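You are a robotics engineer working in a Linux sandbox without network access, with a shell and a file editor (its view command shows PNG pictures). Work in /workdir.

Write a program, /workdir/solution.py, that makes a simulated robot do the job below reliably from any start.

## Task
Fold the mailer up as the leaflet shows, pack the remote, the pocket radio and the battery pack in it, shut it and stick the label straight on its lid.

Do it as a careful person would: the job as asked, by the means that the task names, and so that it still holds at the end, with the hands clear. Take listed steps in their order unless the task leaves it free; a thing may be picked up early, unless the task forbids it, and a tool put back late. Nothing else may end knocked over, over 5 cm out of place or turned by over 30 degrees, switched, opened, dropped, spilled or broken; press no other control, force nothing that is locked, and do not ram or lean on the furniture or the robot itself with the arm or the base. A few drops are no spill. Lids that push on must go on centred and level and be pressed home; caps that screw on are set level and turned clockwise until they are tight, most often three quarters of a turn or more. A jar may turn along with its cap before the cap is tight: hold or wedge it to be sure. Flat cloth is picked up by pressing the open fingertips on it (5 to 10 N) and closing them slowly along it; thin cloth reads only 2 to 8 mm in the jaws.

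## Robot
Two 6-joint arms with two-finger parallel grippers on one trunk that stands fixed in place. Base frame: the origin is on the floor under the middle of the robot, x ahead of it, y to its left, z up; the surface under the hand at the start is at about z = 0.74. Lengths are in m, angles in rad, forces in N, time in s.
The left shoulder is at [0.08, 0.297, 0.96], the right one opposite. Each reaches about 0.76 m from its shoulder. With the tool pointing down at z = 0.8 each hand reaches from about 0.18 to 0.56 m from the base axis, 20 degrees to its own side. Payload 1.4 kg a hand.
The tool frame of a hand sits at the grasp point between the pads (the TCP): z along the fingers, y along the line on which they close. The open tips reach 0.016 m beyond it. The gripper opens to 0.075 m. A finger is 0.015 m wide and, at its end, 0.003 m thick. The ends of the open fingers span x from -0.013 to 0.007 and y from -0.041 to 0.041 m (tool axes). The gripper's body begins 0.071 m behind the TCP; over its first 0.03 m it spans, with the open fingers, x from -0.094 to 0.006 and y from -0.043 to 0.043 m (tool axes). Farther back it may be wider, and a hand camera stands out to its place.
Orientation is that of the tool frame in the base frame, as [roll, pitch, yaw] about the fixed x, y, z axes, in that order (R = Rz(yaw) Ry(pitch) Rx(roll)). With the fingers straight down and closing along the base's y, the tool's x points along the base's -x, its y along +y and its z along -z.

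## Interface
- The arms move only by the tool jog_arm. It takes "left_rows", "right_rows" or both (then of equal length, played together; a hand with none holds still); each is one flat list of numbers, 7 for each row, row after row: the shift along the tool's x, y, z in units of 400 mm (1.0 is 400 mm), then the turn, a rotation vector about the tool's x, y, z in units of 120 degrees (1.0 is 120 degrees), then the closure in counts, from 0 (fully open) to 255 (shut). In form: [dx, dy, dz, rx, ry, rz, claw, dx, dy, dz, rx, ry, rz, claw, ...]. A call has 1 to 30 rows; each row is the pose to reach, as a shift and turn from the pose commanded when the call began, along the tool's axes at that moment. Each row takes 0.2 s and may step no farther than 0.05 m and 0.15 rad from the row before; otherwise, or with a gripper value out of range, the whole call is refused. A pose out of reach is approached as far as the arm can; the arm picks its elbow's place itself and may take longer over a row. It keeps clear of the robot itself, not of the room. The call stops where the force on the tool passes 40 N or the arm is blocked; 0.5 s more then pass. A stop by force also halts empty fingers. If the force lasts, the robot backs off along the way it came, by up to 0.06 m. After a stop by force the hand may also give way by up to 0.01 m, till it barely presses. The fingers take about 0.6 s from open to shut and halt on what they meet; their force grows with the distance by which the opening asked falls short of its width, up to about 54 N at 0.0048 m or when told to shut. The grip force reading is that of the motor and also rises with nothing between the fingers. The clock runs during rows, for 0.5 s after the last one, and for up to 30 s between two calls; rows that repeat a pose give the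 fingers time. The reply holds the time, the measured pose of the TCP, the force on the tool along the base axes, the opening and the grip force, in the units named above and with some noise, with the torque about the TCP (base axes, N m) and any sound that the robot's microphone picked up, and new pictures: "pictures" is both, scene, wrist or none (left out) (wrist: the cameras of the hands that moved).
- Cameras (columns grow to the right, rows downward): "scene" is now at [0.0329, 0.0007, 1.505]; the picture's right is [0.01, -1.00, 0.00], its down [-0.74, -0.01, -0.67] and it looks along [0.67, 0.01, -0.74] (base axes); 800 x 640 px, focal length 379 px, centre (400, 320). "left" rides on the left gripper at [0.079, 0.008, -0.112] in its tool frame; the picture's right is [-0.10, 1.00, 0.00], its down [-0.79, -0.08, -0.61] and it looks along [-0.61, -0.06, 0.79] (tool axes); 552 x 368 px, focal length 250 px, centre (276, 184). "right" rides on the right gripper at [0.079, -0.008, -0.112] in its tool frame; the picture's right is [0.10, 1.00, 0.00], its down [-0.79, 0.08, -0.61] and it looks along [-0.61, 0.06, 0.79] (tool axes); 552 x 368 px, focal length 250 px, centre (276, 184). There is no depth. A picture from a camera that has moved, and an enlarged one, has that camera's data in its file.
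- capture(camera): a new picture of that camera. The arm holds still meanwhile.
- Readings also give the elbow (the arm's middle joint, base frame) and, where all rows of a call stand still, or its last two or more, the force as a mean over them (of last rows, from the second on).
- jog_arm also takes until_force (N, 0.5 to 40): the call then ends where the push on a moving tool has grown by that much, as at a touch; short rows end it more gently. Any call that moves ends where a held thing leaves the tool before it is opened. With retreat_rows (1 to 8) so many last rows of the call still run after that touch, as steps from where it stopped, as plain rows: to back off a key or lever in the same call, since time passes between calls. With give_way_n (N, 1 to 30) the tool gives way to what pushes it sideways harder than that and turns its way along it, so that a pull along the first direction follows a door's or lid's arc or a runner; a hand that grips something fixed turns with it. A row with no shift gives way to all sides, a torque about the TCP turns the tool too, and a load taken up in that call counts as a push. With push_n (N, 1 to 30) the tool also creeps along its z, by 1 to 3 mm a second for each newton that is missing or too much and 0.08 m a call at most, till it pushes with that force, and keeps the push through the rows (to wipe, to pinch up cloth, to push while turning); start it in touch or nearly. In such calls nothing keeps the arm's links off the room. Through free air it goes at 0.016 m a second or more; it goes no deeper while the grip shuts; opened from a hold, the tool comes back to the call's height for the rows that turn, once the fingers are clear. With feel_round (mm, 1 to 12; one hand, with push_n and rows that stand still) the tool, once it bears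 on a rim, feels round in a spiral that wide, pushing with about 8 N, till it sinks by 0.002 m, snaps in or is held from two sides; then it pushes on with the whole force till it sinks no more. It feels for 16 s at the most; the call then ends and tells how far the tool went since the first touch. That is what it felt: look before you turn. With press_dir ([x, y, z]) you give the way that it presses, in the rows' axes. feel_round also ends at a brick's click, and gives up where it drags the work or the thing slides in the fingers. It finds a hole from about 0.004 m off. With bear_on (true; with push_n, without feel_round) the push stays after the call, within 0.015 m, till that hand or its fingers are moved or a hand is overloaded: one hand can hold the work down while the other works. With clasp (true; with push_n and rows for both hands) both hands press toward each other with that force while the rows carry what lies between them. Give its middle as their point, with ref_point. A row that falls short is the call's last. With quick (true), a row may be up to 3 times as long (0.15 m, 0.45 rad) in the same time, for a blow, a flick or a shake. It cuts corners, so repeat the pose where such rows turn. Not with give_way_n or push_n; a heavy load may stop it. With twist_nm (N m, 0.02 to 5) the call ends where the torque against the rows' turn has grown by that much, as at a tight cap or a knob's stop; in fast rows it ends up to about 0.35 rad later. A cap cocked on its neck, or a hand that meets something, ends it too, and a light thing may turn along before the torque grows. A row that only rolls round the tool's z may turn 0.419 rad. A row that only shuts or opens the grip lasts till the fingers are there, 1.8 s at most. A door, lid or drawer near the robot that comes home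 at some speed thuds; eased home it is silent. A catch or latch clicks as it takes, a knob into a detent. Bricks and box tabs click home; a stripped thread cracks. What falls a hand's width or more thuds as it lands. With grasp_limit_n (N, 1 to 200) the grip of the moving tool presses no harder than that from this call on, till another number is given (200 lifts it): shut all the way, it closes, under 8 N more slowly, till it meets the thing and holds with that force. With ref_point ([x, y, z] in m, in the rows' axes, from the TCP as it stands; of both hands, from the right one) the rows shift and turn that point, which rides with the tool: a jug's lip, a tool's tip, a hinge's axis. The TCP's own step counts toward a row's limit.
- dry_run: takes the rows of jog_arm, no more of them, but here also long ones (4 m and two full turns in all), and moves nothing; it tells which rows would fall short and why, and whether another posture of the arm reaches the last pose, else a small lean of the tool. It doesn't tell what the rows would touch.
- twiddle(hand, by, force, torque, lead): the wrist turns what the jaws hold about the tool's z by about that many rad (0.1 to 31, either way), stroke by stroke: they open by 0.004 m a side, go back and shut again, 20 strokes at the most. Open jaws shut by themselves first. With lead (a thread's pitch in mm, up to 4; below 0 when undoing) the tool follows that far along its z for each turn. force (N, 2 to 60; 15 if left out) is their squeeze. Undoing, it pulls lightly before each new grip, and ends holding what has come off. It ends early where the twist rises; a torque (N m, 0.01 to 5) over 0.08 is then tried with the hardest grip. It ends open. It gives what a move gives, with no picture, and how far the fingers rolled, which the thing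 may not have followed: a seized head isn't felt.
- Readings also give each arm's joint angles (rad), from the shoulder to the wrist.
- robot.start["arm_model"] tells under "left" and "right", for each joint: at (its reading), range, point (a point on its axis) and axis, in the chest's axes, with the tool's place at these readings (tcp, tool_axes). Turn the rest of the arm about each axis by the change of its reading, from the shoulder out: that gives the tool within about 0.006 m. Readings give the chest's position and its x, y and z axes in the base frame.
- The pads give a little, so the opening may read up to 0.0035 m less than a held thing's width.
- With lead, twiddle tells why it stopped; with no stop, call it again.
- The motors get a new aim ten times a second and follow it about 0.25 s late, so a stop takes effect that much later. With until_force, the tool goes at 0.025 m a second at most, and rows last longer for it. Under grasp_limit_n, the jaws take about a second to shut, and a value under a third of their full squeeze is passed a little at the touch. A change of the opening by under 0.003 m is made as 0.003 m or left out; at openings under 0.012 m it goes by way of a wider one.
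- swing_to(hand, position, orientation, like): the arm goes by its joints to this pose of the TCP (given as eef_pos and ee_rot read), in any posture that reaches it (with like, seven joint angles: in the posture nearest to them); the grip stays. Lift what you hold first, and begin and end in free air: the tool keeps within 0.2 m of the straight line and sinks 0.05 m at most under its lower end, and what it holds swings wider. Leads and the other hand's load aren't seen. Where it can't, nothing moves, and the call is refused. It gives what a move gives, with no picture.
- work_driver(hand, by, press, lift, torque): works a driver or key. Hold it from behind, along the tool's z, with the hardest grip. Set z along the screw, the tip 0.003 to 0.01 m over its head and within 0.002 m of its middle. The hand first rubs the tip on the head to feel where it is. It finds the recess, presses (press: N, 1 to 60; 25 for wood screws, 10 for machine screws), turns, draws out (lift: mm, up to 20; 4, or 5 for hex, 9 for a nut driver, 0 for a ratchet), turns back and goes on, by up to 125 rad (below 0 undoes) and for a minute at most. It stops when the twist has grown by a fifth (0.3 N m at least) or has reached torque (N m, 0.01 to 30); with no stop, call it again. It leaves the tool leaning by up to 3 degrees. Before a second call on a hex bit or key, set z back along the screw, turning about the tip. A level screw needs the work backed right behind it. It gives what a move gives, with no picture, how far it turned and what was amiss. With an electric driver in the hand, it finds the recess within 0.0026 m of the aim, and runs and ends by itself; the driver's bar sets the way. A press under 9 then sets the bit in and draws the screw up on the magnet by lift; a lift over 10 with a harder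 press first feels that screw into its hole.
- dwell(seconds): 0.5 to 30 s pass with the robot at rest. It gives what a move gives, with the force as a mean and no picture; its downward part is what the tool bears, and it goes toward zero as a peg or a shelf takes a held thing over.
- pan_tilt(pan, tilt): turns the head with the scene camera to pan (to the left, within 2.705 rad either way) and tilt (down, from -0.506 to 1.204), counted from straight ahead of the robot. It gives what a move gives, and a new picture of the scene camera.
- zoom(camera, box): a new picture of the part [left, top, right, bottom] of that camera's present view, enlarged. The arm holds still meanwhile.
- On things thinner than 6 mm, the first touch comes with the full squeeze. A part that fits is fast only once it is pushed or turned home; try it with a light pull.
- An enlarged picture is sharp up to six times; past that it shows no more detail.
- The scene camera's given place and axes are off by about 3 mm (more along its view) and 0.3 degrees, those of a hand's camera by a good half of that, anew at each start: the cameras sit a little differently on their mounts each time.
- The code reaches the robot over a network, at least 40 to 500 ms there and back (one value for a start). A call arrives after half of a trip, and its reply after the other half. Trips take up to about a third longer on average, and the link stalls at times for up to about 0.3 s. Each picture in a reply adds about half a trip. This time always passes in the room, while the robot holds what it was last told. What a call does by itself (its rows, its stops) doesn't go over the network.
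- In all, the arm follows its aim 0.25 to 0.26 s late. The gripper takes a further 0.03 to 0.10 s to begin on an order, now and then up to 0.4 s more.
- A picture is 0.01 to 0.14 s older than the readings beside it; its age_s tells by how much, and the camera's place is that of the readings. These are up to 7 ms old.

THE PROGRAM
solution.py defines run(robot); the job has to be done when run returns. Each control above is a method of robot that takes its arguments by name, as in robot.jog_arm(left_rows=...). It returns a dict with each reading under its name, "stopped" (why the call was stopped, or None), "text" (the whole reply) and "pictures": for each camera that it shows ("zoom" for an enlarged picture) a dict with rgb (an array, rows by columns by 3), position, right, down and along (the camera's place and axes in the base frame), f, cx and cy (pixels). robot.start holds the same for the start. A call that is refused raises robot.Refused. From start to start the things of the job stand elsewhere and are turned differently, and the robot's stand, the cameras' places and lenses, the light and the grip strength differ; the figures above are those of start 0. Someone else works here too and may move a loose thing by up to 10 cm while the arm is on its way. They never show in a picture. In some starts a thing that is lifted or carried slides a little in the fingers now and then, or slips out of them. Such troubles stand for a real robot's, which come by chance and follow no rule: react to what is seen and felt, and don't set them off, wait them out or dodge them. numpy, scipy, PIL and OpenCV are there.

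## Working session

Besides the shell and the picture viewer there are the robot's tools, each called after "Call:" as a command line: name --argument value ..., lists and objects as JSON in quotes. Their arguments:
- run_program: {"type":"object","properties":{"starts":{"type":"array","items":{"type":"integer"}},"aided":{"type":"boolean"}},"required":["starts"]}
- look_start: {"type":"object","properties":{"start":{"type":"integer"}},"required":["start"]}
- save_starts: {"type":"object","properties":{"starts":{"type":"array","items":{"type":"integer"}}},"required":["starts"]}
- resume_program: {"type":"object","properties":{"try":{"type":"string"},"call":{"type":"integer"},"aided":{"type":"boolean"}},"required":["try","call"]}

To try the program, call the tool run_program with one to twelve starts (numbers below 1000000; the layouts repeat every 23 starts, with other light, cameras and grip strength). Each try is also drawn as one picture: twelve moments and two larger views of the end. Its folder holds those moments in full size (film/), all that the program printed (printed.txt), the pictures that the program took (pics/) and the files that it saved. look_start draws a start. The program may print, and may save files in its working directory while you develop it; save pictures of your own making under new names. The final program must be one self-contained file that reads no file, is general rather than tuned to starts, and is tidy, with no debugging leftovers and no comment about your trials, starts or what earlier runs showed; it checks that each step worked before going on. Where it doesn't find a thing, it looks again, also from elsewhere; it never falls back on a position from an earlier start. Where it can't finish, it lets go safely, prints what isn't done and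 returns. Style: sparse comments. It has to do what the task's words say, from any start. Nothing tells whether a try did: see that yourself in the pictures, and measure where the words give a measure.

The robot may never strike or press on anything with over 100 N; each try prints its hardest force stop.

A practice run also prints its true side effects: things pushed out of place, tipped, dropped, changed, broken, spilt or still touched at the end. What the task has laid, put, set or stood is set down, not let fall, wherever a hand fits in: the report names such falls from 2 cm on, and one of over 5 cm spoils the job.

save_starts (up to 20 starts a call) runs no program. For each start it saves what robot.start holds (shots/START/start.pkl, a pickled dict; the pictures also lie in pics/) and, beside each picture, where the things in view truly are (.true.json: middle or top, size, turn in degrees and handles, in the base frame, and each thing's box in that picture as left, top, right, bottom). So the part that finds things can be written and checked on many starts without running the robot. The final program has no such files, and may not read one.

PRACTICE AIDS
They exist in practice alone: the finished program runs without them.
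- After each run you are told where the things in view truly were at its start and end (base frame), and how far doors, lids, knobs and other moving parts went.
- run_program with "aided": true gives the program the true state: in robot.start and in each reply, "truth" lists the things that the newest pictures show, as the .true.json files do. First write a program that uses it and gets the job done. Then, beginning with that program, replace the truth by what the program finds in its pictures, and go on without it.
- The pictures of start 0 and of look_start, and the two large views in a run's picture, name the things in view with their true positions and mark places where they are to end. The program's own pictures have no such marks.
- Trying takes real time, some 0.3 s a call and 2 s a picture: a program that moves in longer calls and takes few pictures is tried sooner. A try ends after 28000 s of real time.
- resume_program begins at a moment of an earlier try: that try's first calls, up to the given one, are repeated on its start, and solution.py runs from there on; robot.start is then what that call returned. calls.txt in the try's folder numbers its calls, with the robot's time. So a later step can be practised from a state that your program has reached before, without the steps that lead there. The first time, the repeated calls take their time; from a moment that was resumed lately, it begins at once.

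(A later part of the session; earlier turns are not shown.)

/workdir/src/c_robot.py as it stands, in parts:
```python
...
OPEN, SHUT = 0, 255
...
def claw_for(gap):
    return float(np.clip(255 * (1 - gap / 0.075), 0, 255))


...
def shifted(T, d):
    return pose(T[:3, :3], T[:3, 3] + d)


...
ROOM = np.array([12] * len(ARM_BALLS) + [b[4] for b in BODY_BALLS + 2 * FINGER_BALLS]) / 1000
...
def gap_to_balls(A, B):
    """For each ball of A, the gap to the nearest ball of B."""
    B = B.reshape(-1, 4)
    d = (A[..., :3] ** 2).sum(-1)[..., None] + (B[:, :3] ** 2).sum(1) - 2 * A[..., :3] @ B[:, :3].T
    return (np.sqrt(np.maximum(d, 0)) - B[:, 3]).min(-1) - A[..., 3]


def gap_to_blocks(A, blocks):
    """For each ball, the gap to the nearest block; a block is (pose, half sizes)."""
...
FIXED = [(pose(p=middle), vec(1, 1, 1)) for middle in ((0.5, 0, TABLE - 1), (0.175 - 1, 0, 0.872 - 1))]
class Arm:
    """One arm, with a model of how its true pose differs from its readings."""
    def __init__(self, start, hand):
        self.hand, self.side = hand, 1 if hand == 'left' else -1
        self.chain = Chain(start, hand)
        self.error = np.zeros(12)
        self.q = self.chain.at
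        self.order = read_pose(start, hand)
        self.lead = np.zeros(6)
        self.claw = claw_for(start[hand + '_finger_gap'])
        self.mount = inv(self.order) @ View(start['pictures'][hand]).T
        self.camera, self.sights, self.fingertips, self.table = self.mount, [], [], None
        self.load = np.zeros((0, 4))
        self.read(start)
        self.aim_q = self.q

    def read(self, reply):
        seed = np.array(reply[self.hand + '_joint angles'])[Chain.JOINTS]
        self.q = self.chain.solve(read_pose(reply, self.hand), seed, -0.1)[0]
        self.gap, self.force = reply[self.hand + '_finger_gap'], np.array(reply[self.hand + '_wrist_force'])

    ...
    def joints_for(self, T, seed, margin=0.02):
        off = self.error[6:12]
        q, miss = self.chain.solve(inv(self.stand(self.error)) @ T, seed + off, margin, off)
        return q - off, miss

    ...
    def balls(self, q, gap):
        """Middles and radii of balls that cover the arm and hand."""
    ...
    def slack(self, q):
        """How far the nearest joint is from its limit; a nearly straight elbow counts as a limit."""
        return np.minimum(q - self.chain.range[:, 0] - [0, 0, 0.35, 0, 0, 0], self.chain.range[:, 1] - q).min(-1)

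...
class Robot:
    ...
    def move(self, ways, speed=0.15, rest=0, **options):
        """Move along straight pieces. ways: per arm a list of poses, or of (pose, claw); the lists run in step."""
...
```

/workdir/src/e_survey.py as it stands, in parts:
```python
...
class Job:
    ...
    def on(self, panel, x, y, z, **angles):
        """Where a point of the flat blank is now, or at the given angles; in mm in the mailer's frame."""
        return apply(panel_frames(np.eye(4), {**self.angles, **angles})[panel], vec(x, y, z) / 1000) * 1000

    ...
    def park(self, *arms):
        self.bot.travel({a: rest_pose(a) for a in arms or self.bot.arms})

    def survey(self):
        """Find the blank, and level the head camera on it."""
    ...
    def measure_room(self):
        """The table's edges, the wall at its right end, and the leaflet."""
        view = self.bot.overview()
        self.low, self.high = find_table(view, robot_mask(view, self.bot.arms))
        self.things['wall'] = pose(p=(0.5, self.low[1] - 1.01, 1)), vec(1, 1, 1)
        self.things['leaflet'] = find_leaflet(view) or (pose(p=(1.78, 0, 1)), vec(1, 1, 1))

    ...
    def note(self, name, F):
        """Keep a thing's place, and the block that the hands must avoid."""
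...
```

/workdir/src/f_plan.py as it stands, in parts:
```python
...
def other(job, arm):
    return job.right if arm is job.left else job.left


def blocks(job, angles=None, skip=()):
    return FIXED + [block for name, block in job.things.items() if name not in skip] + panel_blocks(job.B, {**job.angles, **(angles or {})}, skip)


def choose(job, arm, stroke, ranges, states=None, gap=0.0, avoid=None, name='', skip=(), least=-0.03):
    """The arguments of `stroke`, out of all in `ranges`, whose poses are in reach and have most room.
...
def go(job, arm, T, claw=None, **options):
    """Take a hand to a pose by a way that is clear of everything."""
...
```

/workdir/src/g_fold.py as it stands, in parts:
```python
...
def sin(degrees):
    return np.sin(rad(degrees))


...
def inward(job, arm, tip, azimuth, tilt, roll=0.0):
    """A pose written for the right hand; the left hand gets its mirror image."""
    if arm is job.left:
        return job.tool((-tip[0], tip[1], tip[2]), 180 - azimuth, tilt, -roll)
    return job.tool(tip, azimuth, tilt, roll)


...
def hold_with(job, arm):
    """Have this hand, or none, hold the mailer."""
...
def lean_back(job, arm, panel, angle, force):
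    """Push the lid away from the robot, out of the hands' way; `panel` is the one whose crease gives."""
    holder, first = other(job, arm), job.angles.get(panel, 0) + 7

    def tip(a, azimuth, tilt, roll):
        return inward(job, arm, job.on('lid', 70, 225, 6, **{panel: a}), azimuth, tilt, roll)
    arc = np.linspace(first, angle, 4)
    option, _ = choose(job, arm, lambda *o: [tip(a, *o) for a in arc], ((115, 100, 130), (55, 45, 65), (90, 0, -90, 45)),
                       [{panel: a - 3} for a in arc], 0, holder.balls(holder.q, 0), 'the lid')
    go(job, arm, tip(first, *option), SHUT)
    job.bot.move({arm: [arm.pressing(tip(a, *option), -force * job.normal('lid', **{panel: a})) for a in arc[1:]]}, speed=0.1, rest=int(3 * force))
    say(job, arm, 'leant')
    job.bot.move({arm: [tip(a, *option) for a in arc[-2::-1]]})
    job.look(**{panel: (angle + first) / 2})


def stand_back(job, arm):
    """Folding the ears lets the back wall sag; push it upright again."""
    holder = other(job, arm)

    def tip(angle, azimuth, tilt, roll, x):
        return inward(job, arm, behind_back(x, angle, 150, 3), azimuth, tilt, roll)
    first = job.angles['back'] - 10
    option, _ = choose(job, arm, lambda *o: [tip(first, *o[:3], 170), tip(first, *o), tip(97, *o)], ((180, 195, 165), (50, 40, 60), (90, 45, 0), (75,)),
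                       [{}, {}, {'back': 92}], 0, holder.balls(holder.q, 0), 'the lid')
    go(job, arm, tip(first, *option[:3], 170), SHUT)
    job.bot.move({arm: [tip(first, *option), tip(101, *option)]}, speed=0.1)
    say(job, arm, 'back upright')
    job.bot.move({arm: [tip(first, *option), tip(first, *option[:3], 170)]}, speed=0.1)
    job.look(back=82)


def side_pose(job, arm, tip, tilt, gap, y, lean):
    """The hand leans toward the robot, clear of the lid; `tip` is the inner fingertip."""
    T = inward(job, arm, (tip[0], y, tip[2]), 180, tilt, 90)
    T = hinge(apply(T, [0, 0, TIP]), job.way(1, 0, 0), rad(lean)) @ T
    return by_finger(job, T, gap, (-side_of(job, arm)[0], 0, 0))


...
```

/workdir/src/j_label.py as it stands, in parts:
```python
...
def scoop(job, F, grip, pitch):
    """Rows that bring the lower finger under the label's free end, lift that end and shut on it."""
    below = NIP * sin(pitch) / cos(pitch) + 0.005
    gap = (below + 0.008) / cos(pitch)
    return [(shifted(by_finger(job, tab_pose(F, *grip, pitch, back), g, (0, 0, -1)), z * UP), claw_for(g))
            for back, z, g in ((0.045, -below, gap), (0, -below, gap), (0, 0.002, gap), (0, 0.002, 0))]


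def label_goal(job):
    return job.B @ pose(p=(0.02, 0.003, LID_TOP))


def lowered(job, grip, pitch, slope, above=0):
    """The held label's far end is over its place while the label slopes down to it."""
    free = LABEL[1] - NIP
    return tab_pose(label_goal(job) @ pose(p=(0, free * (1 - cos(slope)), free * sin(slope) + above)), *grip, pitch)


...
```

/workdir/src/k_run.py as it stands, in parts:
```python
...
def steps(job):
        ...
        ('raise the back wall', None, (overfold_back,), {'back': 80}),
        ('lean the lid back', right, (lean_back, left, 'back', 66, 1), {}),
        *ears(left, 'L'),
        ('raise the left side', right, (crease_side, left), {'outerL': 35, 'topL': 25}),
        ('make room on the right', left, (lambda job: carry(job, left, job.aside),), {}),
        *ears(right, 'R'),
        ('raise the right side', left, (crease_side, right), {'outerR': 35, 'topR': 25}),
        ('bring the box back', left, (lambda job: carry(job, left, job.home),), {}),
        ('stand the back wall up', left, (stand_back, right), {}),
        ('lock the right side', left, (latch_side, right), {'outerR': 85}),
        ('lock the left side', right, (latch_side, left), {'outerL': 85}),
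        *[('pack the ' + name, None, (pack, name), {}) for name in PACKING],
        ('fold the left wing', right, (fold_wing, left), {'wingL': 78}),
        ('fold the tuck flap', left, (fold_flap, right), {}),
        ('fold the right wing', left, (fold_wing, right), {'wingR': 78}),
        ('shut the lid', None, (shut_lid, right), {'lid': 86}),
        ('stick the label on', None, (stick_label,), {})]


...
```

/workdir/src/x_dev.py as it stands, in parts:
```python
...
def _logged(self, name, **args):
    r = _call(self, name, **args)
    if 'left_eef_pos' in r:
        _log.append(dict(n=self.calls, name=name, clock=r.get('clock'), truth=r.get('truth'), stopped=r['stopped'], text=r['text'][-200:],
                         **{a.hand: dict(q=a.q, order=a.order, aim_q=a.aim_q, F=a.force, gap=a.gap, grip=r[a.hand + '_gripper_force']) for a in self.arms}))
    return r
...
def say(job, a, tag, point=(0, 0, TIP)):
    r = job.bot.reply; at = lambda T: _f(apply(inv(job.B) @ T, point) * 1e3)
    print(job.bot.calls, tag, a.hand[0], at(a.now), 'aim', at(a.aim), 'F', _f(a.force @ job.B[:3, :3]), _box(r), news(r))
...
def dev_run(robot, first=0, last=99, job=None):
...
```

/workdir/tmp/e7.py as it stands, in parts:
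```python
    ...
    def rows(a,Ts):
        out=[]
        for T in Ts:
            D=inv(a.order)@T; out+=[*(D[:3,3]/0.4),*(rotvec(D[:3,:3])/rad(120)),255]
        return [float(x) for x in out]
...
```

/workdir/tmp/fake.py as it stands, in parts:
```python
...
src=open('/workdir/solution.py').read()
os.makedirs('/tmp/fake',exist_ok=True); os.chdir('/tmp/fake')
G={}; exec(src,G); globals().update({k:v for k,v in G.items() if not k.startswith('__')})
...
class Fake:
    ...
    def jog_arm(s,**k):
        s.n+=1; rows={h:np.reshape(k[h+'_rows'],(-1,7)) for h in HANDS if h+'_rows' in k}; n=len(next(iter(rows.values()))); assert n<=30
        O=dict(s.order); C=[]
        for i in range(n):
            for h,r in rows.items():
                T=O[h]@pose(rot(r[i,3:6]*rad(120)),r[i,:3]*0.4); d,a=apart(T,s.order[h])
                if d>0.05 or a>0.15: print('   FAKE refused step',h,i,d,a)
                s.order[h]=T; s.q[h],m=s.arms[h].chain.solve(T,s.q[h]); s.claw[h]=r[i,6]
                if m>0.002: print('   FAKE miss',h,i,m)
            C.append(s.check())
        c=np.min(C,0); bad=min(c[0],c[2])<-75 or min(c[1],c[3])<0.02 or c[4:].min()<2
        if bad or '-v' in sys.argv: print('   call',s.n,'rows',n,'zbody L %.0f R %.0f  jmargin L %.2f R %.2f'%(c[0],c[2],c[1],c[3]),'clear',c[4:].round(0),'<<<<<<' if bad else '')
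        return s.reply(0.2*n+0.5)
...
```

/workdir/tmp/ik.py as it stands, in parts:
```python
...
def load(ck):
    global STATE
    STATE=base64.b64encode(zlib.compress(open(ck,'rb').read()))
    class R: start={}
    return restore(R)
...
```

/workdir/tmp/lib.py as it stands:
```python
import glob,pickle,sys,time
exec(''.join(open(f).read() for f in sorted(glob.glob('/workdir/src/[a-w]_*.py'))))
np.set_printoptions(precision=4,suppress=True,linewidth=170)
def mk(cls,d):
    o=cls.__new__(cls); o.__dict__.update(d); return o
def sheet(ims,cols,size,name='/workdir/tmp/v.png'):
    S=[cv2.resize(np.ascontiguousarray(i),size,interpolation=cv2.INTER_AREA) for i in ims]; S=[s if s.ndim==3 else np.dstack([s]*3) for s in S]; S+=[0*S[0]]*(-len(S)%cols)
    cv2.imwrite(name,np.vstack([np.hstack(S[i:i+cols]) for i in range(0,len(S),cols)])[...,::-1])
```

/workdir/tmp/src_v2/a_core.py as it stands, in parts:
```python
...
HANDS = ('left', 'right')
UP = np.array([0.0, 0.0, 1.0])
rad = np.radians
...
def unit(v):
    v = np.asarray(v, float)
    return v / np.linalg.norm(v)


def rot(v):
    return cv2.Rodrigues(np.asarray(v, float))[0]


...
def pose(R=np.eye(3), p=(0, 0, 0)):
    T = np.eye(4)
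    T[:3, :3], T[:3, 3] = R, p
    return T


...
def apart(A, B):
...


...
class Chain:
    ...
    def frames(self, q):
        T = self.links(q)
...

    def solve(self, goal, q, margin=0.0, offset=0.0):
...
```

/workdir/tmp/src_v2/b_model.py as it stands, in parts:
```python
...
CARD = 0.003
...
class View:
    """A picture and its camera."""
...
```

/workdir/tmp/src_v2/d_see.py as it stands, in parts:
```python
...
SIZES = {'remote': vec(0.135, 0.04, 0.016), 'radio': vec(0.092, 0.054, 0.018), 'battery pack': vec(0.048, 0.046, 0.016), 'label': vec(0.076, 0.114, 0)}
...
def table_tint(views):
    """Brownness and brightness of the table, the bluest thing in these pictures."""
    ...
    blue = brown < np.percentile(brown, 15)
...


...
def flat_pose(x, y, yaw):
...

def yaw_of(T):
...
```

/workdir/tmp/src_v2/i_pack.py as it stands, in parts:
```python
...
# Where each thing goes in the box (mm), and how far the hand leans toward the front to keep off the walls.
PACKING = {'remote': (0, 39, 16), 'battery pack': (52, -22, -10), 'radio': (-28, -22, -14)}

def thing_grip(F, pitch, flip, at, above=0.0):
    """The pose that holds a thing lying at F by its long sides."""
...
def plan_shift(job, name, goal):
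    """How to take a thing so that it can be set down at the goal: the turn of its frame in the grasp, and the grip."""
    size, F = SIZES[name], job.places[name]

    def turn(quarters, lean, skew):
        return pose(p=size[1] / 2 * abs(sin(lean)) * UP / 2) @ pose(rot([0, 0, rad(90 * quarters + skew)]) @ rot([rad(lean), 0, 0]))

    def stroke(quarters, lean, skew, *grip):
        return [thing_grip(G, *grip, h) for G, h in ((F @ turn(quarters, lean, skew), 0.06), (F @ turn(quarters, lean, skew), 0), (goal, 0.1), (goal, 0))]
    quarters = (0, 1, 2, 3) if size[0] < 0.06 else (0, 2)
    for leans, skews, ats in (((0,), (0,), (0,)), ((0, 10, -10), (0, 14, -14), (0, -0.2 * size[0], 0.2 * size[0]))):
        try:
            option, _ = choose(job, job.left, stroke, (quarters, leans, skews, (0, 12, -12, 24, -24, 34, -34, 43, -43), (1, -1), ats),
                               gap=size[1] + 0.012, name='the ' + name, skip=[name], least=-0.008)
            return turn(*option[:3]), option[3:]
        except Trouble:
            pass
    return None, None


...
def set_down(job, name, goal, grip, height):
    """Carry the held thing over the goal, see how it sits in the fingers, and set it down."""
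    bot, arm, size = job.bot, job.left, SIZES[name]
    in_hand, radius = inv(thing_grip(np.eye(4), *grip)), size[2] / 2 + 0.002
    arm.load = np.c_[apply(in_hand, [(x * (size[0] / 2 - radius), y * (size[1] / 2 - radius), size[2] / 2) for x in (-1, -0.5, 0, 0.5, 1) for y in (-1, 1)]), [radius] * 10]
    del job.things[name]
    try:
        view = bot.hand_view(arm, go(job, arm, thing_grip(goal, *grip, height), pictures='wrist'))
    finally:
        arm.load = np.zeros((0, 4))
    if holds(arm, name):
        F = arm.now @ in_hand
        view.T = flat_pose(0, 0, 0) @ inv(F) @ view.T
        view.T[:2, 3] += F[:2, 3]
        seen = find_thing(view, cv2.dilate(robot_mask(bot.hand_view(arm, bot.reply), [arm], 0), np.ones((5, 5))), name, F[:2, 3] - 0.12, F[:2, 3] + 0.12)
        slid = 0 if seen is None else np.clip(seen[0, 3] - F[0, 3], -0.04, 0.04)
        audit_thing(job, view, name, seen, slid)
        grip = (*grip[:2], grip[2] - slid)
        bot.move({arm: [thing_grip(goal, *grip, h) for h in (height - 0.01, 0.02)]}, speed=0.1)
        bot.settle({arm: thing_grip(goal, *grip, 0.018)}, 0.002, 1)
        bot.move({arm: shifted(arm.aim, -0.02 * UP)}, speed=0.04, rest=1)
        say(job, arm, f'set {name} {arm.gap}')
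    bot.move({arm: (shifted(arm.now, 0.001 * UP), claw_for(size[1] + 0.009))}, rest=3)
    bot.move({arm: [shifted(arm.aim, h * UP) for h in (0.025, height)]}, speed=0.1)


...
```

```bash
cd /workdir; cat > tmp/fake2.py <<'E'
"""kinematic dry run of the whole job:  python3 tmp/fake2.py START [first last]"""
import sys,os,pickle,glob,numpy as np,time
exec(''.join(open(f).read() for f in sorted(glob.glob('/workdir/src/[a-x]_*.py'))))
os.makedirs('/tmp/fake',exist_ok=True); os.chdir('/tmp/fake')
N=int(sys.argv[1])
class Refused(Exception): pass
class Fake:
    Refused=Refused
    def __init__(s):
        s.start=pickle.load(open(f'/workdir/shots/{N}/start.pkl','rb')); s.arms={h:Arm(s.start,h) for h in HANDS}
        s.order={h:a.order.copy() for h,a in s.arms.items()}; s.q={h:a.q.copy() for h,a in s.arms.items()}; s.claw={h:0 for h in HANDS}; s.t=0; s.n=0; s.pics=0
    def reply(s,dt):
        s.t+=dt+0.3; r=dict(clock=s.t,stopped=None,text='',pictures={})
        for h in HANDS:
            T=s.arms[h].chain.frames(s.q[h])[0]
            r[h+'_eef_pos']=T[:3,3].tolist(); r[h+'_ee_rot']=Rotation.from_matrix(T[:3,:3]).as_euler('xyz').tolist()
            r[h+'_joint angles']=np.insert(s.q[h],2,0).tolist(); r[h+'_finger_gap']=max(0.002,round(0.075*(1-s.claw[h]/255),4)); r[h+'_wrist_force']=[0,0,0]; r[h+'_gripper_force']=0
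        for k in ('scene','zoom','left','right'): r['pictures'][k]=s.start['pictures']['scene']
        return r
    def check(s):
        A,B=(s.arms[h].balls(s.q[h],0.075*(1-s.claw[h]/255)) for h in HANDS)
        jm=min(np.minimum(s.q[h]-a.chain.range[:,0],a.chain.range[:,1]-s.q[h]).min() for h,a in s.arms.items())
        T=[job.things[n] for n in ('feeder','leaflet','wall') if n in job.things]
        return [jm*1e2,1e3*gap_to_balls(A,B).min(),1e3*gap_to_blocks(np.vstack([A,B]),FIXED[1:]).min(),1e3*gap_to_blocks(np.vstack([A,B]),T).min() if T else 99]
    def jog_arm(s,**k):
        s.n+=1; rows={h:np.reshape(k[h+'_rows'],(-1,7)) for h in HANDS if h+'_rows' in k}; n=len(next(iter(rows.values()))); assert n<=30
        O=dict(s.order); C=[]
        for i in range(n):
            for h,r in rows.items():
                T=O[h]@pose(rot(r[i,3:6]*rad(120)),r[i,:3]*0.4); d,a=apart(T,s.order[h])
                if d>0.05 or a>0.15: print('   FAKE refused step',h,i,d,a)
                s.order[h]=T; s.q[h],m=s.arms[h].chain.solve(T,s.q[h]); s.claw[h]=r[i,6]
                if m>0.002: print('   FAKE miss',h,i,m)
            if i%2==0 or i==n-1: C.append(s.check())
        c=np.min(C,0)
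        if c[0]<1.5 or c[1:].min()<2: print('   call',s.n,'rows',n,list(rows),'joint %.0f arms %.0f stand %.0f things %.0f'%tuple(c),'<<<<<<')
        return s.reply(0.2*n+0.5)
    def __getattr__(s,name):
        if name.startswith('_'): raise AttributeError
        def f(**k): s.n+=1; return s.reply(k.get('seconds',0))
        return f
d=pickle.load(open(f'/workdir/runs/048_start{N}/survey.pkl','rb'))
TR={t['name'].replace('pocket ',''):t for w in d['views'].values() for t in w['truth'] or []}
def get_ready(job):
    job.park(); job.B=d['B']; w=d['views']['all']; v=View.__new__(View); v.__dict__.update(w['view']); v.table=table_tint([v])
    job.bot.overview=lambda *a: v
    job.measure_room()
    for n in SIZES: job.note(n,shifted(flat_pose(*TR[n]['centre'][:2],rad(TR[n]['yaw'])),0.075*UP*(n=='label')))
    print('low',job.low,'high',job.high)
def look(job,**e):
    job.angles.update(e); job.bot.robot.pics+=1
    if 'last_goal' in globals() and last_goal is not None: pass
Job.get_ready=get_ready; Job.look=look
def search(job,n): return job.note(n,job.places[n])
Job.search=search; Job.spot=lambda job,view,name,near=None,z=None: label_goal(job) if z else None
find_thing=lambda *a,**k: None
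holds=lambda arm,name: True
robot_mask=lambda *a: 0
audit_thing=lab=peek=say=checkpoint=lambda *a,**k: None
_sd=set_down
def set_down(job,name,goal,*a):
    _sd(job,name,goal,*a); job.places[name]=flat_pose(*goal[:2,3],yaw_of(goal)); print('  SET',name,goal[:2,3])
def seek_in_box(job,name): job.note(name,job.places[name]); return True
_dn=draw_near
def draw_near(job,name):
    _dn(job,name); F=job.places[name]; job.places[name]=flat_pose(*(F[:2,3]-0.035*unit((F[:3,3]-job.left.chain.point[0])[:2])),yaw_of(F)); print('  DREW',name)
_ins=insist
def insist(job,what,holder,action,least):
    hold_with(job,holder); action[0](job,*action[1:])
f=Fake(); job=Job(f); t0=time.time()
dev_run(f,0,int(sys.argv[2]) if len(sys.argv)>2 else 99,job)
print('sim time %.0f calls %d looks %d cpu %.0f'%(f.t,f.n,f.pics,time.time()-t0))
E
time OMP_NUM_THREADS=1 python3 tmp/fake2.py 5 2>&1 | cut -c1-170
```

```text
== STEP 0 find the things
low [ 0.234 -0.676] high [0.948 0.617]
== STEP 1 lay the mailer straight
places [0.39 0.  ] [0.39 0.  ] [0.39 0.05]
  choose the remote l [2.0, 0.0, 0.0, 0.0, 1.0, 0.0] room 29 slack 0.18
  SET remote [0.48 0.34]
  choose the battery pack l [0.0, 0.0, 0.0, 0.0, -1.0, 0.0] room 10 slack 0.45
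  SET battery pack [0.3 0.3]
slide {'left': array([-0.16 , -0.04 ,  0.003]), 'right': array([ 0.18 , -0.02 ,  0.003])} 4 [0.39 0.  ] -89.99999999999999
== STEP 2 crease the front wall
   call 32 rows 12 ['right'] joint 15 arms 346 stand -1 things 163 <<<<<<
   call 38 rows 7 ['right'] joint 15 arms 388 stand -4 things 258 <<<<<<
   call 42 rows 5 ['right'] joint 15 arms 356 stand -1 things 275 <<<<<<
== STEP 3 crease the back wall
  choose the lid l [20.0, 0.4] room 5 slack 0.54
  choose a place to hold the mailer r [0.0, 25.0, 140.0, 45.0, -60.0] room 16 slack 0.64
== STEP 4 raise the front wall
  choose the front wall l [10.0, 20.0, 20.0] room -1 slack 0.80 stand:-1@0/fin15
  choose a place to hold the mailer r [70.0, 0.0, 180.0, 35.0, 0.0] room -5 slack 0.85 fearR:-5@5/fin15 arm:-5@0/fin13 front:-2@5/fin15
   call 55 rows 22 ['left'] joint 51 arms 7 stand -8 things 196 <<<<<<
   call 56 rows 5 ['right'] joint 77 arms 7 stand -8 things 194 <<<<<<
  choose the front wall l [10.0, 35.0, 20.0] room 10 slack 0.80
  choose a place to hold the mailer r [70.0, 32.0, 180.0, 35.0, 0.0] room 5 slack 0.99
== STEP 5 raise the back wall
  choose the lid l [-8.0, -40.0, -120.0] room 0 slack 0.27 wingL:0@1/fin15
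  choose a place to hold the mailer r [205.0, 10.0, 180.0, 35.0, 0.0] room 21 slack 0.56
== STEP 6 lean the lid back
  choose the lid l [115.0, 55.0, 90.0] room 15 slack 0.40
== STEP 7 fold an ear in
  choose an ear l [10.0, 0.0, 45.0, 135.0] room 3 slack 0.31
== STEP 8 fold an ear in
  choose an ear l [10.0, -35.0, 63.0, 90.0] room -0 slack 0.35 fearL:-0@6/fin12
== STEP 9 raise the left side
  choose the side l [-15.0, 12.0] room 3 slack 0.53
== STEP 10 make room on the right
== STEP 11 fold an ear in
  choose an ear r [25.0, 0.0, 45.0, 135.0] room 8 slack 0.28
== STEP 12 fold an ear in
  choose an ear r [10.0, -35.0, 35.0, 135.0] room -3 slack 0.27 bearR:-3@0/fin9 wingR:-1@6/arm7 feeder:1@0/body0 fearR:1@5/fin12
  go right lack 3 ends [22, -3]
== STEP 13 raise the right side
  choose the side r [-15.0, 12.0] room 12 slack 0.53
== STEP 14 bring the box back
== STEP 15 stand the back wall up
  choose the lid r [165.0, 50.0, 45.0, 75.0] room -7 slack 0.75 wingR:-7@2/fin8 lid:-0@2/fin8
== STEP 16 lock the right side
  choose the side r [-15.0, 28.0] room 25 slack 0.68
== STEP 17 lock the left side
  choose the side l [-15.0, 28.0] room 23 slack 0.65
== STEP 18 pack the remote
  choose the remote l [2.0, 0.0, 0.0, 12.0, -1.0, 0.0] room -22 slack 0.75 flap:-22@3/arm7 lid:-15@3/arm7 back:-3@3/fin9
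  choose the remote l [2.0, 0.0, 0.0, 0.0, -1.0, 0.027] room -19 slack 0.46 wingR:-19@3/arm7 lid:-14@3/arm7 flap:-13@2/fin15 topR:-10@3/fin13
  choose the remote l [1.0, 30.0, 0.0] room 27 slack 0.64
  DREW remote
  choose the remote l [2.0, 0.0, 0.0, 12.0, -1.0, 0.0] room -22 slack 0.84 flap:-22@3/arm7 lid:-15@3/arm7 back:-3@3/fin9
  choose the remote l [2.0, 0.0, 0.0, 0.0, -1.0, 0.027] room -19 slack 0.58 wingR:-19@3/arm7 lid:-14@3/arm7 flap:-13@2/fin15 topR:-10@3/fin13
  choose the remote l [1.0, 15.0, 0.0] room 13 slack 0.77
  DREW remote
  choose the remote l [2.0, 0.0, 0.0, 12.0, -1.0, 0.0] room -22 slack 0.90 flap:-22@3/arm7 lid:-15@3/arm7 back:-3@3/fin9
  choose the remote l [2.0, 0.0, 0.0, 0.0, -1.0, 0.027] room -19 slack 0.65 wingR:-19@3/arm7 lid:-14@3/arm7 flap:-13@2/fin15 topR:-10@3/fin13
  choose the remote l [-1.0, 30.0, 0.0] room 27 slack 0.60
  DREW remote
  choose the remote l [2.0, 0.0, 0.0, 12.0, -1.0, 0.0] room -22 slack 0.88 flap:-22@3/arm7 lid:-15@3/arm7 back:-3@3/fin9
  choose the remote l [2.0, 0.0, 0.0, 0.0, -1.0, 0.027] room -19 slack 0.65 wingR:-19@3/arm7 lid:-14@3/arm7 flap:-13@2/fin15 topR:-10@3/fin13
  choose the remote l [-1.0, 30.0, 0.0] room 16 slack 0.45
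  DREW remote
  choose the remote l [2.0, 0.0, 0.0, 12.0, -1.0, 0.0] room -22 slack 0.72 flap:-22@3/arm7 lid:-15@3/arm7 back:-3@3/fin9
  choose the remote l [2.0, 0.0, 0.0, 0.0, -1.0, 0.027] room -19 slack 0.65 wingR:-19@3/arm7 lid:-14@3/arm7 flap:-13@2/fin15 topR:-10@3/fin13
  choose the remote l [-1.0, 15.0, 90.0] room 14 slack 0.41
  DREW remote
  choose the remote l [2.0, 0.0, 0.0, 12.0, -1.0, 0.0] room -22 slack 0.57 flap:-22@3/arm7 lid:-15@3/arm7 back:-3@3/fin9
  choose the remote l [2.0, 0.0, 0.0, 0.0, -1.0, 0.027] room -19 slack 0.65 wingR:-19@3/arm7 lid:-14@3/arm7 flap:-13@2/fin15 topR:-10@3/fin13
  choose the remote l [-1.0, 15.0, 90.0] room 14 slack 0.28
  DREW remote
GAVE UP the remote is not in the mailer
sim time 560 calls 238 looks 30 cpu 25
real	0m25.746s
user	0m24.669s
sys	0m0.995s
```

```bash
cd /workdir; cat > tmp/t71.py <<'E'
exec(open('/workdir/tmp/lib.py').read())
exec(open('/workdir/src/x_dev.py').read())
st=pickle.load(open('shots/5/start.pkl','rb'))
class R: start=st
job=Job(R); L=job.left
job.angles.update(front=90,back=90,**{n+s:a for s in 'LR' for n,a in (('outer',90),('top',85),('inner',95),('fear',90),('bear',90))})
for by,yaw,lid in ((0.05,-90,0),(0.05,-90,-18),(0.05,-65,0),(0.0,-65,0),(0.1,-90,-18),(0.1,-55,0)):
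    job.B=flat_pose(0.39,by,rad(yaw)); job.angles['lid']=lid; print('box',by,yaw,'lid',lid)
    for name,x,y,lean in (('remote',0,37,16),('remote',0,37,21),('battery pack',48,-20,-5),('radio',-32,-18,-9),('radio',28,-18,-9),('battery pack',-52,-20,-5)):
        goal = job.B @ pose(rot([rad(lean), 0, 0]), (x / 1000, y / 1000, CARD + SIZES[name][1] / 2 * abs(sin(lean))))
        try: choose(job,L,lambda *g:[thing_grip(goal,*g,0,h) for h in (0.09,0.045,0)],((0,12,-12,24,-24,34,-34,43,-43),(1,-1)),gap=SIZES[name][1]+0.006,name=f'{name[:3]} {x} {y} {lean}',least=-1)
        except Trouble as t: print(t)
E
python3 tmp/t71.py | cut -c1-150
```

```text
box 0.05 -90 lid 0
  choose rem 0 37 16 l [12.0, -1.0] room -20 slack 0.95 flap:-20@2/arm7 lid:-13@2/arm7
  choose rem 0 37 21 l [12.0, -1.0] room -2 slack 1.07 flap:-2@2/arm7 lid:-0@2/fin15
  choose bat 48 -20 -5 l [0.0, -1.0] room -30 slack 0.27 wingR:-30@2/arm7 topR:-15@2/fin10 outerR:-14@2/fin10 bearR:-12@2/fin10
  choose rad -32 -18 -9 l [43.0, 1.0] room -25 slack 0.24 wingL:-25@2/arm7 innerL:-18@2/fin15 topL:-16@2/fin15 bearL:-15@2/fin15
  choose rad 28 -18 -9 l [0.0, -1.0] room -46 slack 0.21 wingR:-46@2/arm7 lid:-31@2/arm7 flap:-27@1/arm7 topR:-5@2/fin13
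  choose bat -52 -20 -5 l [43.0, 1.0] room -15 slack 0.31 innerL:-15@2/fin12 bearL:-14@2/fin12 fearL:-14@2/fin12 outerL:-13@2/fin15
box 0.05 -90 lid -18
  choose rem 0 37 16 l [12.0, -1.0] room -0 slack 0.95 lid:-0@2/fin12
  choose rem 0 37 21 l [12.0, -1.0] room 7 slack 1.07
  choose bat 48 -20 -5 l [12.0, -1.0] room -2 slack 0.52 topR:-2@2/fin10 front:-2@2/fin12 innerR:-2@2/fin10
  choose rad -32 -18 -9 l [0.0, -1.0] room -15 slack 0.34 lid:-15@2/arm7 flap:-12@2/arm7
  choose rad 28 -18 -9 l [12.0, -1.0] room -10 slack 0.44 lid:-10@2/arm7 flap:-10@2/arm7 wingR:-6@2/arm7
  choose bat -52 -20 -5 l [12.0, -1.0] room -2 slack 0.61 front:-2@2/fin12 lid:-0@2/arm7 flap:0@2/arm7
box 0.05 -65 lid 0
  choose rem 0 37 16 l [12.0, -1.0] room -8 slack 0.90 lid:-8@2/fin15 flap:-8@0/fin15
  choose rem 0 37 21 l [12.0, -1.0] room -0 slack 0.97 lid:-0@2/fin15 flap:-0@0/fin15
  choose bat 48 -20 -5 l [12.0, -1.0] room -8 slack 0.57 flap:-8@2/arm7 wingR:-8@2/arm7 lid:-8@2/arm7 topR:-2@2/fin10
  choose rad -32 -18 -9 l [-12.0, -1.0] room -26 slack 0.10 wingR:-26@2/arm7 lid:-25@2/arm7 flap:-23@1/arm7 front:-3@2/fin10
  choose rad 28 -18 -9 l [0.0, -1.0] room -28 slack 0.20 wingR:-28@2/arm7 flap:-13@2/arm5 lid:-10@2/arm7 topR:-5@2/fin13
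  choose bat -52 -20 -5 l [-12.0, -1.0] room -12 slack 0.23 flap:-12@1/arm7 lid:-12@2/arm7 wingR:-11@2/arm7 front:-8@2/fin13
box 0.0 -65 lid 0
  choose rem 0 37 16 l [12.0, -1.0] room -8 slack 0.80 flap:-8@0/fin15 lid:-8@1/fin15
  choose rem 0 37 21 l [12.0, -1.0] room -0 slack 0.86 flap:-0@0/fin15 lid:-0@1/fin15
  choose bat 48 -20 -5 l [12.0, -1.0] room -4 slack 0.45 wingR:-4@2/arm7 flap:-3@2/arm7 lid:-3@2/arm7 topR:-2@2/fin10
  choose rad -32 -18 -9 l [0.0, -1.0] room -27 slack 0.31 flap:-27@1/arm7 lid:-27@2/arm7 wingR:-17@2/arm7
  choose rad 28 -18 -9 l [43.0, -1.0] room -23 slack 1.05 flap:-23@2/arm7 lid:-16@2/arm7 topL:-12@2/body11 outerL:-11@2/body11
  choose bat -52 -20 -5 l [-12.0, -1.0] room -8 slack 0.10 front:-8@2/fin13 flap:-8@1/arm7 lid:-8@2/arm7 wingR:-7@2/arm7
box 0.1 -90 lid -18
  choose rem 0 37 16 l [12.0, -1.0] room -0 slack 1.00 lid:-0@2/fin12
  choose rem 0 37 21 l [12.0, -1.0] room 7 slack 0.98
  choose bat 48 -20 -5 l [12.0, -1.0] room -2 slack 0.58 topR:-2@2/fin10 front:-2@2/fin12 innerR:-2@2/fin10
  choose rad -32 -18 -9 l [0.0, -1.0] room -18 slack 0.40 lid:-18@2/arm7 flap:-15@2/arm7
  choose rad 28 -18 -9 l [12.0, -1.0] room -14 slack 0.49 lid:-14@2/arm7 flap:-14@2/arm7 wingR:-7@2/arm7
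  choose bat -52 -20 -5 l [12.0, -1.0] room -4 slack 0.63 lid:-4@2/arm7 flap:-4@2/arm7 front:-2@2/fin12
box 0.1 -55 lid 0
  choose rem 0 37 16 l [12.0, -1.0] room -8 slack 0.93 lid:-8@1/fin15 flap:-8@0/fin15
  choose rem 0 37 21 l [12.0, -1.0] room -0 slack 0.99 lid:-0@1/fin15 flap:-0@0/fin15
  choose bat 48 -20 -5 l [12.0, -1.0] room -4 slack 0.66 wingR:-4@2/arm7 flap:-4@2/arm7 lid:-4@2/arm7 topR:-2@2/fin10
  choose rad -32 -18 -9 l [-12.0, -1.0] room -23 slack 0.21 wingR:-23@2/arm7 lid:-21@2/arm7 flap:-19@1/arm7 front:-3@2/fin10
  choose rad 28 -18 -9 l [0.0, -1.0] room -24 slack 0.33 wingR:-24@2/arm7 flap:-11@2/arm5 lid:-7@2/arm7 topR:-5@2/fin13
  choose bat -52 -20 -5 l [-12.0, -1.0] room -8 slack 0.31 flap:-8@1/arm7 lid:-8@2/arm7 front:-8@2/fin13 wingR:-8@2/arm7
```

```bash
cd /workdir; cat > tmp/ed.py <<'E'
def sub(f,a,b,n=1):
    f='/workdir/src/'+f+'.py'; s=open(f).read(); assert s.count(a)>=1,(f,a); s=s.replace(a,b) if n==0 else s.replace(a,b,n); open(f,'w').write(s)
def cut(f,start,end,new=''):
    f='/workdir/src/'+f+'.py'; s=open(f).read(); i=s.index(start); j=s.index(end,i) if end else len(s); open(f,'w').write(s[:i]+new+s[j:])
E
python3 - <<'E'
exec(open('/workdir/tmp/ed.py').read())
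cut('g_fold','def stand_back','def side_pose','''def stand_up(job, arm, panel, angle, rests_at, seconds):
    """Push the lid forward from behind; `panel` is the one whose crease gives."""
    holder, first = other(job, arm), job.angles[panel] - 10

    def tip(a, azimuth, tilt, roll, x=75):
        return inward(job, arm, job.on('lid', x, 214, -3, **{panel: a}), azimuth, tilt, roll)
    option, _ = choose(job, arm, lambda *o: [tip(first, *o, 170), tip(first, *o), tip(angle, *o)], ((180, 195, 165), (50, 40, 60), (90, 45, 0)),
                       [{}, {}, {panel: angle + 4}], 0, holder.balls(holder.q, 0), 'the lid')
    go(job, arm, tip(first, *option, 170), SHUT)
    job.bot.move({arm: [tip(a, *option) for a in np.linspace(first, angle, 4)]}, speed=0.1, rest=5 * seconds)
    say(job, arm, 'upright')
    job.bot.move({arm: [tip(first, *option), tip(first, *option, 170)]}, speed=0.1)
    job.look(**{panel: rests_at})


''')
sub('g_fold',"    job.look(**{panel: (angle + first) / 2})","    job.look(**{panel: 0.45 * angle + 0.55 * (first - 7)})")
sub('k_run',"(stand_back, right), {}","(stand_up, right, 'back', 101, 82, 0), {}")
sub('k_run',"""        *[('pack the '""","""        ('open the lid wide', right, (lean_back, left, 'lid', -50, 4), {}),
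        *[('pack the '""")
sub('k_run',"""        ('fold the left wing'""","""        ('stand the lid up', right, (stand_up, left, 'lid', 22, 0, 2), {'lid': -8}),
        ('fold the left wing'""")
sub('i_pack',"{'remote': (0, 39, 16), 'battery pack': (52, -22, -10), 'radio': (-28, -22, -14)}","{'remote': (0, 37, 17), 'radio': (28, -19, -9), 'battery pack': (-52, -21, -6)}")
sub('i_pack',"gap=size[1] + 0.012, name='the ' + name, skip=[name], least=-0.008)","gap=size[1] + 0.008, name='the ' + name, skip=[name], least=least)")
sub('i_pack',"""    for leans, skews, ats in (((0,), (0,), (0,)), ((0, 10, -10), (0, 14, -14), (0, -0.2 * size[0], 0.2 * size[0]))):""",
"""    for leans, skews, ats, least in (((0,), (0,), (0,), -0.012), ((0, 10, -10), (0, 14, -14), (0, -0.2 * size[0], 0.2 * size[0]), -0.018)):""")
sub('i_pack',"claw_for(size[1] + 0.009)","claw_for(size[1] + 0.008)")
E
cat > tmp/fall.sh <<'E'
#!/bin/bash
# dry-run all layouts into /tmp/fake/N.txt
mkdir -p /tmp/fake; for s in ${@:-0 1 2 3 4 5 6 7 8 9 10 11}; do echo $s; done | xargs -P2 -I{} sh -c 'OMP_NUM_THREADS=1 OPENBLAS_NUM_THREADS=1 python3 /workdir/tmp/fake2.py {} > /tmp/fake/{}.txt 2>&1'
for s in ${@:-0 1 2 3 4 5 6 7 8 9 10 11}; do echo "#### $s"; awk '/^== STEP/{st=$3} /places|SET|DREW|GAVE|CRASH|Error|FAKE|sim time|go |room -(0*[89]|[1-9][0-9])|arms -|things -|stand -[1-9][0-9]|joint [01] /{print st":"$0}' /tmp/fake/$s.txt | cut -c1-150; done
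E
chmod +x tmp/fall.sh; time tmp/fall.sh
```

```text
#### 0
1:places [0.39 0.03] [0.39 0.19] [0.39 0.05]
1:  SET battery pack [0.4  0.44]
19:  SET remote [0.427 0.05 ]
20:  choose the radio l [0.0, 0.0, 0.0, 34.0, -1.0, 0.0] room -12 slack 0.54 outerL:-12@3/body12 topL:-11@3/body12 fearL:-8@3/body12 innerL:-6@3/body1
20:  SET radio [0.371 0.022]
21:  SET battery pack [0.369 0.102]
27:sim time 880 calls 361 looks 39 cpu 31
#### 1
1:places [0.39 0.13] [0.39 0.23] [0.39 0.08]
1:  SET remote [0.42 0.5 ]
1:  SET radio [0.32 0.48]
1:  SET radio [0.32 0.48]
1:  SET radio [0.3 0.5]
3:GAVE UP a pose is out of the left arm's reach (-1, 0.006)
3:sim time 134 calls 68 looks 2 cpu 5
#### 2
1:places [0.39 0.  ] [0.39 0.06] [0.39 0.05]
1:  SET remote [0.48 0.32]
1:  SET radio [0.44 0.46]
1:  SET battery pack [0.3 0.3]
19:  SET remote [0.427 0.06 ]
20:  SET radio [0.371 0.032]
21:  SET battery pack [0.369 0.112]
25:   call 313 rows 27 ['right'] joint 31 arms -2 stand 72 things 102 <<<<<<
25:  choose a wing r [55.0, 0.0] room -14 slack 0.62 flap:-14@1/fin10
27:sim time 894 calls 373 looks 36 cpu 28
#### 3
1:places [0.39 0.  ] [0.39 0.1 ] [0.39 0.05]
1:  SET radio [0.46 0.36]
1:  SET battery pack [0.52 0.3 ]
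19:  SET remote [0.427 0.05 ]
20:  SET radio [0.371 0.022]
21:  SET battery pack [0.369 0.102]
27:sim time 875 calls 364 looks 37 cpu 25
#### 4
1:places [0.39 0.06] [0.39 0.06] [0.39 0.05]
1:  SET remote [0.48 0.36]
7:  go left lack 3 ends [52, 13]
12:  choose an ear r [10.0, -50.0, 35.0, 90.0] room -15 slack 0.44 feeder:-15@0/body4 wingR:-8@6/body1 bearR:-3@1/fin9
12:   call 116 rows 24 ['right'] joint 46 arms 149 stand 81 things -10 <<<<<<
12:   call 117 rows 18 ['right'] joint 55 arms 40 stand 81 things -8 <<<<<<
19:  SET remote [0.427 0.06 ]
20:  SET radio [0.371 0.032]
21:  SET battery pack [0.369 0.112]
25:   call 289 rows 27 ['right'] joint 31 arms -2 stand 72 things 41 <<<<<<
25:  choose a wing r [55.0, 0.0] room -14 slack 0.62 flap:-14@1/fin10
27:sim time 850 calls 349 looks 36 cpu 28
#### 5
1:places [0.39 0.  ] [0.39 0.  ] [0.39 0.05]
1:  SET remote [0.48 0.34]
1:  SET battery pack [0.3 0.3]
19:  SET remote [0.427 0.05 ]
20:  SET radio [0.371 0.022]
21:  SET battery pack [0.369 0.102]
27:sim time 879 calls 365 looks 37 cpu 27
#### 6
1:places [0.424 0.   ] [0.424 0.08 ] [0.424 0.05 ]
1:  SET remote [0.44 0.4 ]
1:  SET battery pack [0.52 0.32]
4:   call 66 rows 4 ['right'] joint 76 arms -0 stand 33 things 145 <<<<<<
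19:  SET remote [0.461 0.05 ]
20:  SET radio [0.405 0.022]
21:  SET battery pack [0.403 0.102]
22:  choose the lid l [165.0, 40.0, 45.0] room -9 slack 0.49 wingL:-9@1/fin12 flap:-7@1/fin14 lid:-2@1/fin8
25:   call 309 rows 27 ['right'] joint 32 arms -1 stand 103 things 113 <<<<<<
27:sim time 897 calls 369 looks 38 cpu 26
#### 7
1:places [0.39 0.  ] [0.39 0.06] [0.39 0.05]
1:  SET remote [0.48 0.34]
1:  SET radio [0.3  0.32]
1:  SET battery pack [0.4  0.36]
19:  SET remote [0.427 0.06 ]
20:  SET radio [0.371 0.032]
21:  SET battery pack [0.369 0.112]
25:   call 314 rows 27 ['right'] joint 31 arms -2 stand 72 things 118 <<<<<<
25:  choose a wing r [55.0, 0.0] room -14 slack 0.62 flap:-14@1/fin10
27:sim time 891 calls 373 looks 36 cpu 26
#### 8
1:places [0.39 0.01] [0.39 0.09] [0.39 0.05]
1:  SET radio [0.3  0.34]
19:  SET remote [0.427 0.05 ]
20:  SET radio [0.371 0.022]
21:  SET battery pack [0.369 0.102]
27:sim time 867 calls 358 looks 38 cpu 25
#### 9
1:places [0.427 0.   ] [0.427 0.06 ] [0.427 0.05 ]
1:  SET battery pack [0.48 0.3 ]
1:  SET remote [0.46 0.38]
1:  SET radio [0.44 0.46]
4:   call 78 rows 4 ['right'] joint 73 arms -0 stand 36 things 164 <<<<<<
19:  SET remote [0.464 0.06 ]
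20:  SET radio [0.408 0.032]
21:  SET battery pack [0.406 0.112]
22:  choose the lid l [165.0, 40.0, 45.0] room -9 slack 0.45 wingL:-9@1/fin12 flap:-7@1/fin14 lid:-2@1/fin8
27:sim time 906 calls 378 looks 37 cpu 26
#### 10
1:places [0.39 0.  ] [0.39 0.08] [0.39 0.05]
1:  SET radio [0.46 0.32]
1:  SET battery pack [0.42 0.5 ]
19:  SET remote [0.427 0.05 ]
20:  SET radio [0.371 0.022]
21:  SET battery pack [0.369 0.102]
27:GAVE UP the right arm cannot reach the label
27:sim time 791 calls 339 looks 36 cpu 24
#### 11
1:places [0.424 0.   ] [0.424 0.   ] [0.424 0.05 ]
1:  SET radio [0.36 0.38]
4:   call 50 rows 4 ['right'] joint 72 arms -0 stand 30 things 112 <<<<<<
19:  SET remote [0.461 0.05 ]
20:  SET radio [0.405 0.022]
21:  SET battery pack [0.403 0.102]
22:  choose the lid l [165.0, 40.0, 45.0] room -9 slack 0.49 wingL:-9@1/fin12 flap:-7@1/fin14 lid:-2@1/fin8
25:   call 293 rows 27 ['right'] joint 32 arms -1 stand 103 things 44 <<<<<<
27:sim time 856 calls 353 looks 37 cpu 27
real	2m45.850s
user	4m50.392s
sys	0m9.907s
```

```bash
cd /workdir; head -20 /tmp/fake/1.txt | cut -c1-160; tail -5 /tmp/fake/10.txt; cat > tmp/t72.py <<'E'
exec(open('/workdir/tmp/lib.py').read())
exec(open('/workdir/src/x_dev.py').read())
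st=pickle.load(open('shots/10/start.pkl','rb'))
class R: start=st
job=Job(R); arm=job.right
job.angles.update(front=90,back=90,lid=90,flap=90,wingL=90,wingR=90,**{n+s:a for s in 'LR' for n,a in (('outer',90),('top',85),('inner',95),('fear',90),('bear',90))})
job.B=flat_pose(0.39,0.05,-np.pi/2)
labs=[(.426,-.313,-71),(.345,-.22,-88),(.482,-.397,-112),(.454,-.355,-108),(.536,-.203,-112),(.594,-.294,-107),(.461,-.424,-114),(.486,-.407,-80),(.461,-.322,-127),(.409,-.461,-107),(.362,-.46,-52),(.539,-.327,-72),(.34,-.3,-50),(.34,-.3,-130),(.6,-.45,-50),(.6,-.45,-130),(.34,-.46,-130)]
turns=(-75,-60,-45,-30,-15,0,15,30,45,60,75)
def ok(T):
    q,m=arm.joints_for(np.array(T),arm.chain.at)
    if m.max()>0.001 or arm.slack(q).min()<0.03: return False
    return (gap_to_blocks(arm.balls(q,0.02),blocks(job,None,['lid','flap']))-ROOM).min()>-0.008
for flip in (-1,1):
  print('flip',flip,turns)
  print('lay  ',*['%-8s'%''.join(str(p//10) for p in (10,20,30,40,50,60) if ok([lowered(job,(t,flip),p,s,0.01) for s in (p+12,2)])) for t in turns])
  for k,(x,y,a) in enumerate(labs):
    F=job.note('label',shifted(flat_pose(x,y,rad(a)),0.075*UP))
    print('%4d '%k,*['%-8s'%''.join(str(p//10) for p in (10,20,30,40,50,60) if ok([T for T,_ in scoop(job,F,(t,flip),p)[:2]])) for t in turns])
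  del job.things['feeder']
E
python3 tmp/t72.py
```

```text
== STEP 0 find the things
low [ 0.228 -0.577] high [0.948 0.716]
== STEP 1 lay the mailer straight
places [0.39 0.13] [0.39 0.23] [0.39 0.08]
  choose the remote l [0.0, 0.0, 0.0, 0.0, -1.0, 0.0] room 29 slack 0.32
  SET remote [0.42 0.5 ]
  choose the radio l [0.0, 0.0, 0.0, 0.0, 1.0, 0.0] room 29 slack 0.49
  SET radio [0.32 0.48]
  choose the radio l [0.0, 0.0, 0.0, 0.0, 1.0, 0.0] room 29 slack 0.66
  SET radio [0.32 0.48]
  choose the radio l [0.0, 0.0, 0.0, 0.0, -1.0, 0.0] room 27 slack 0.45
  SET radio [0.3 0.5]
slide {'left': array([-0.14 , -0.06 ,  0.003]), 'right': array([0.2  , 0.02 , 0.003])} 7 [0.39 0.13] -90.0
== STEP 2 crease the front wall
   call 56 rows 16 ['right'] joint 15 arms 161 stand -1 things 75 <<<<<<
== STEP 3 crease the back wall
  choose the lid l [20.0, 0.4] room 5 slack 0.36
GAVE UP a pose is out of the left arm's reach (-1, 0.006)
sim time 134 calls 68 looks 2 cpu 5
== STEP 26 shut the lid
  choose the lid r [40.0, 0.0] room 32 slack 0.52
== STEP 27 stick the label on
GAVE UP the right arm cannot reach the label
sim time 791 calls 339 looks 36 cpu 24
flip -1 (-75, -60, -45, -30, -15, 0, 15, 30, 45, 60, 75)
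lay                                       3456     3456     3456     3456     456      56       56      
   0           3456     456      456      56       456                                                  
   1                    56       56       56       56       56       6                                  
   2                    123456   123456   23456    3456     3456     3456     3456                      
   3                    3456     123456   23456    3456     456      456      3456                      
   4                             345      3456     23456    23456    3456     3456     3456     456     
   5                    23       123456   123456   23456    23456    23456    23456    23456    1       
   6                    123456   123456   23456    3456     3456     3456     6                         
   7  23       23456    3456     3456     3456     3456                                                 
   8                             3456     23456    23456    3456     456      56       56       56      
   9           23456    23456    3456     456      456      456                                         
  10                                                                                                    
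  11  1        123456   23456    3456     3456     23456                                                
  12                                                                                                    
  13                             456      456      456      56       6                                  
  14                    3        2        1                                                             
  15                             1234     123456   123456   23456    23456    23456    23456    123456  
  16           56       23456    3456     456      456      56       6                                  
flip 1 (-75, -60, -45, -30, -15, 0, 15, 30, 45, 60, 75)
lay                                                                           4        45               
   0                    56       56       456      3456     23456    123456   3456                      
   1                                               6        56       456      456      456              
   2                                      3456     3456     3456     3456     3456     123456           
   3                                      3456     456      3456     3456     3456     123456           
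   4                                                        3456     3456     3456     3456     23      
   5                             1        23456    23456    23456    23456    123456   123456   123     
   6                                      3456     3456     3456     3456     3456     123456           
   7           3456     3456     3456     3456     23456    23456    123456                             
   8                                                        456      456      56       56               
   9                             456      456      3456     3456     456      456                       
  10                             56       56       456      456                                         
  11           23456    3456     3456     23456    23456    123456   123456                             
  12                             6        56       456      456      3456                               
  13                                                                                                    
  14  56       3456     23456    123456   123456   12345                                                
  15                                      12       23456    23456    23456    23456    123456   123     
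  16                                      6        56       6                                           
```

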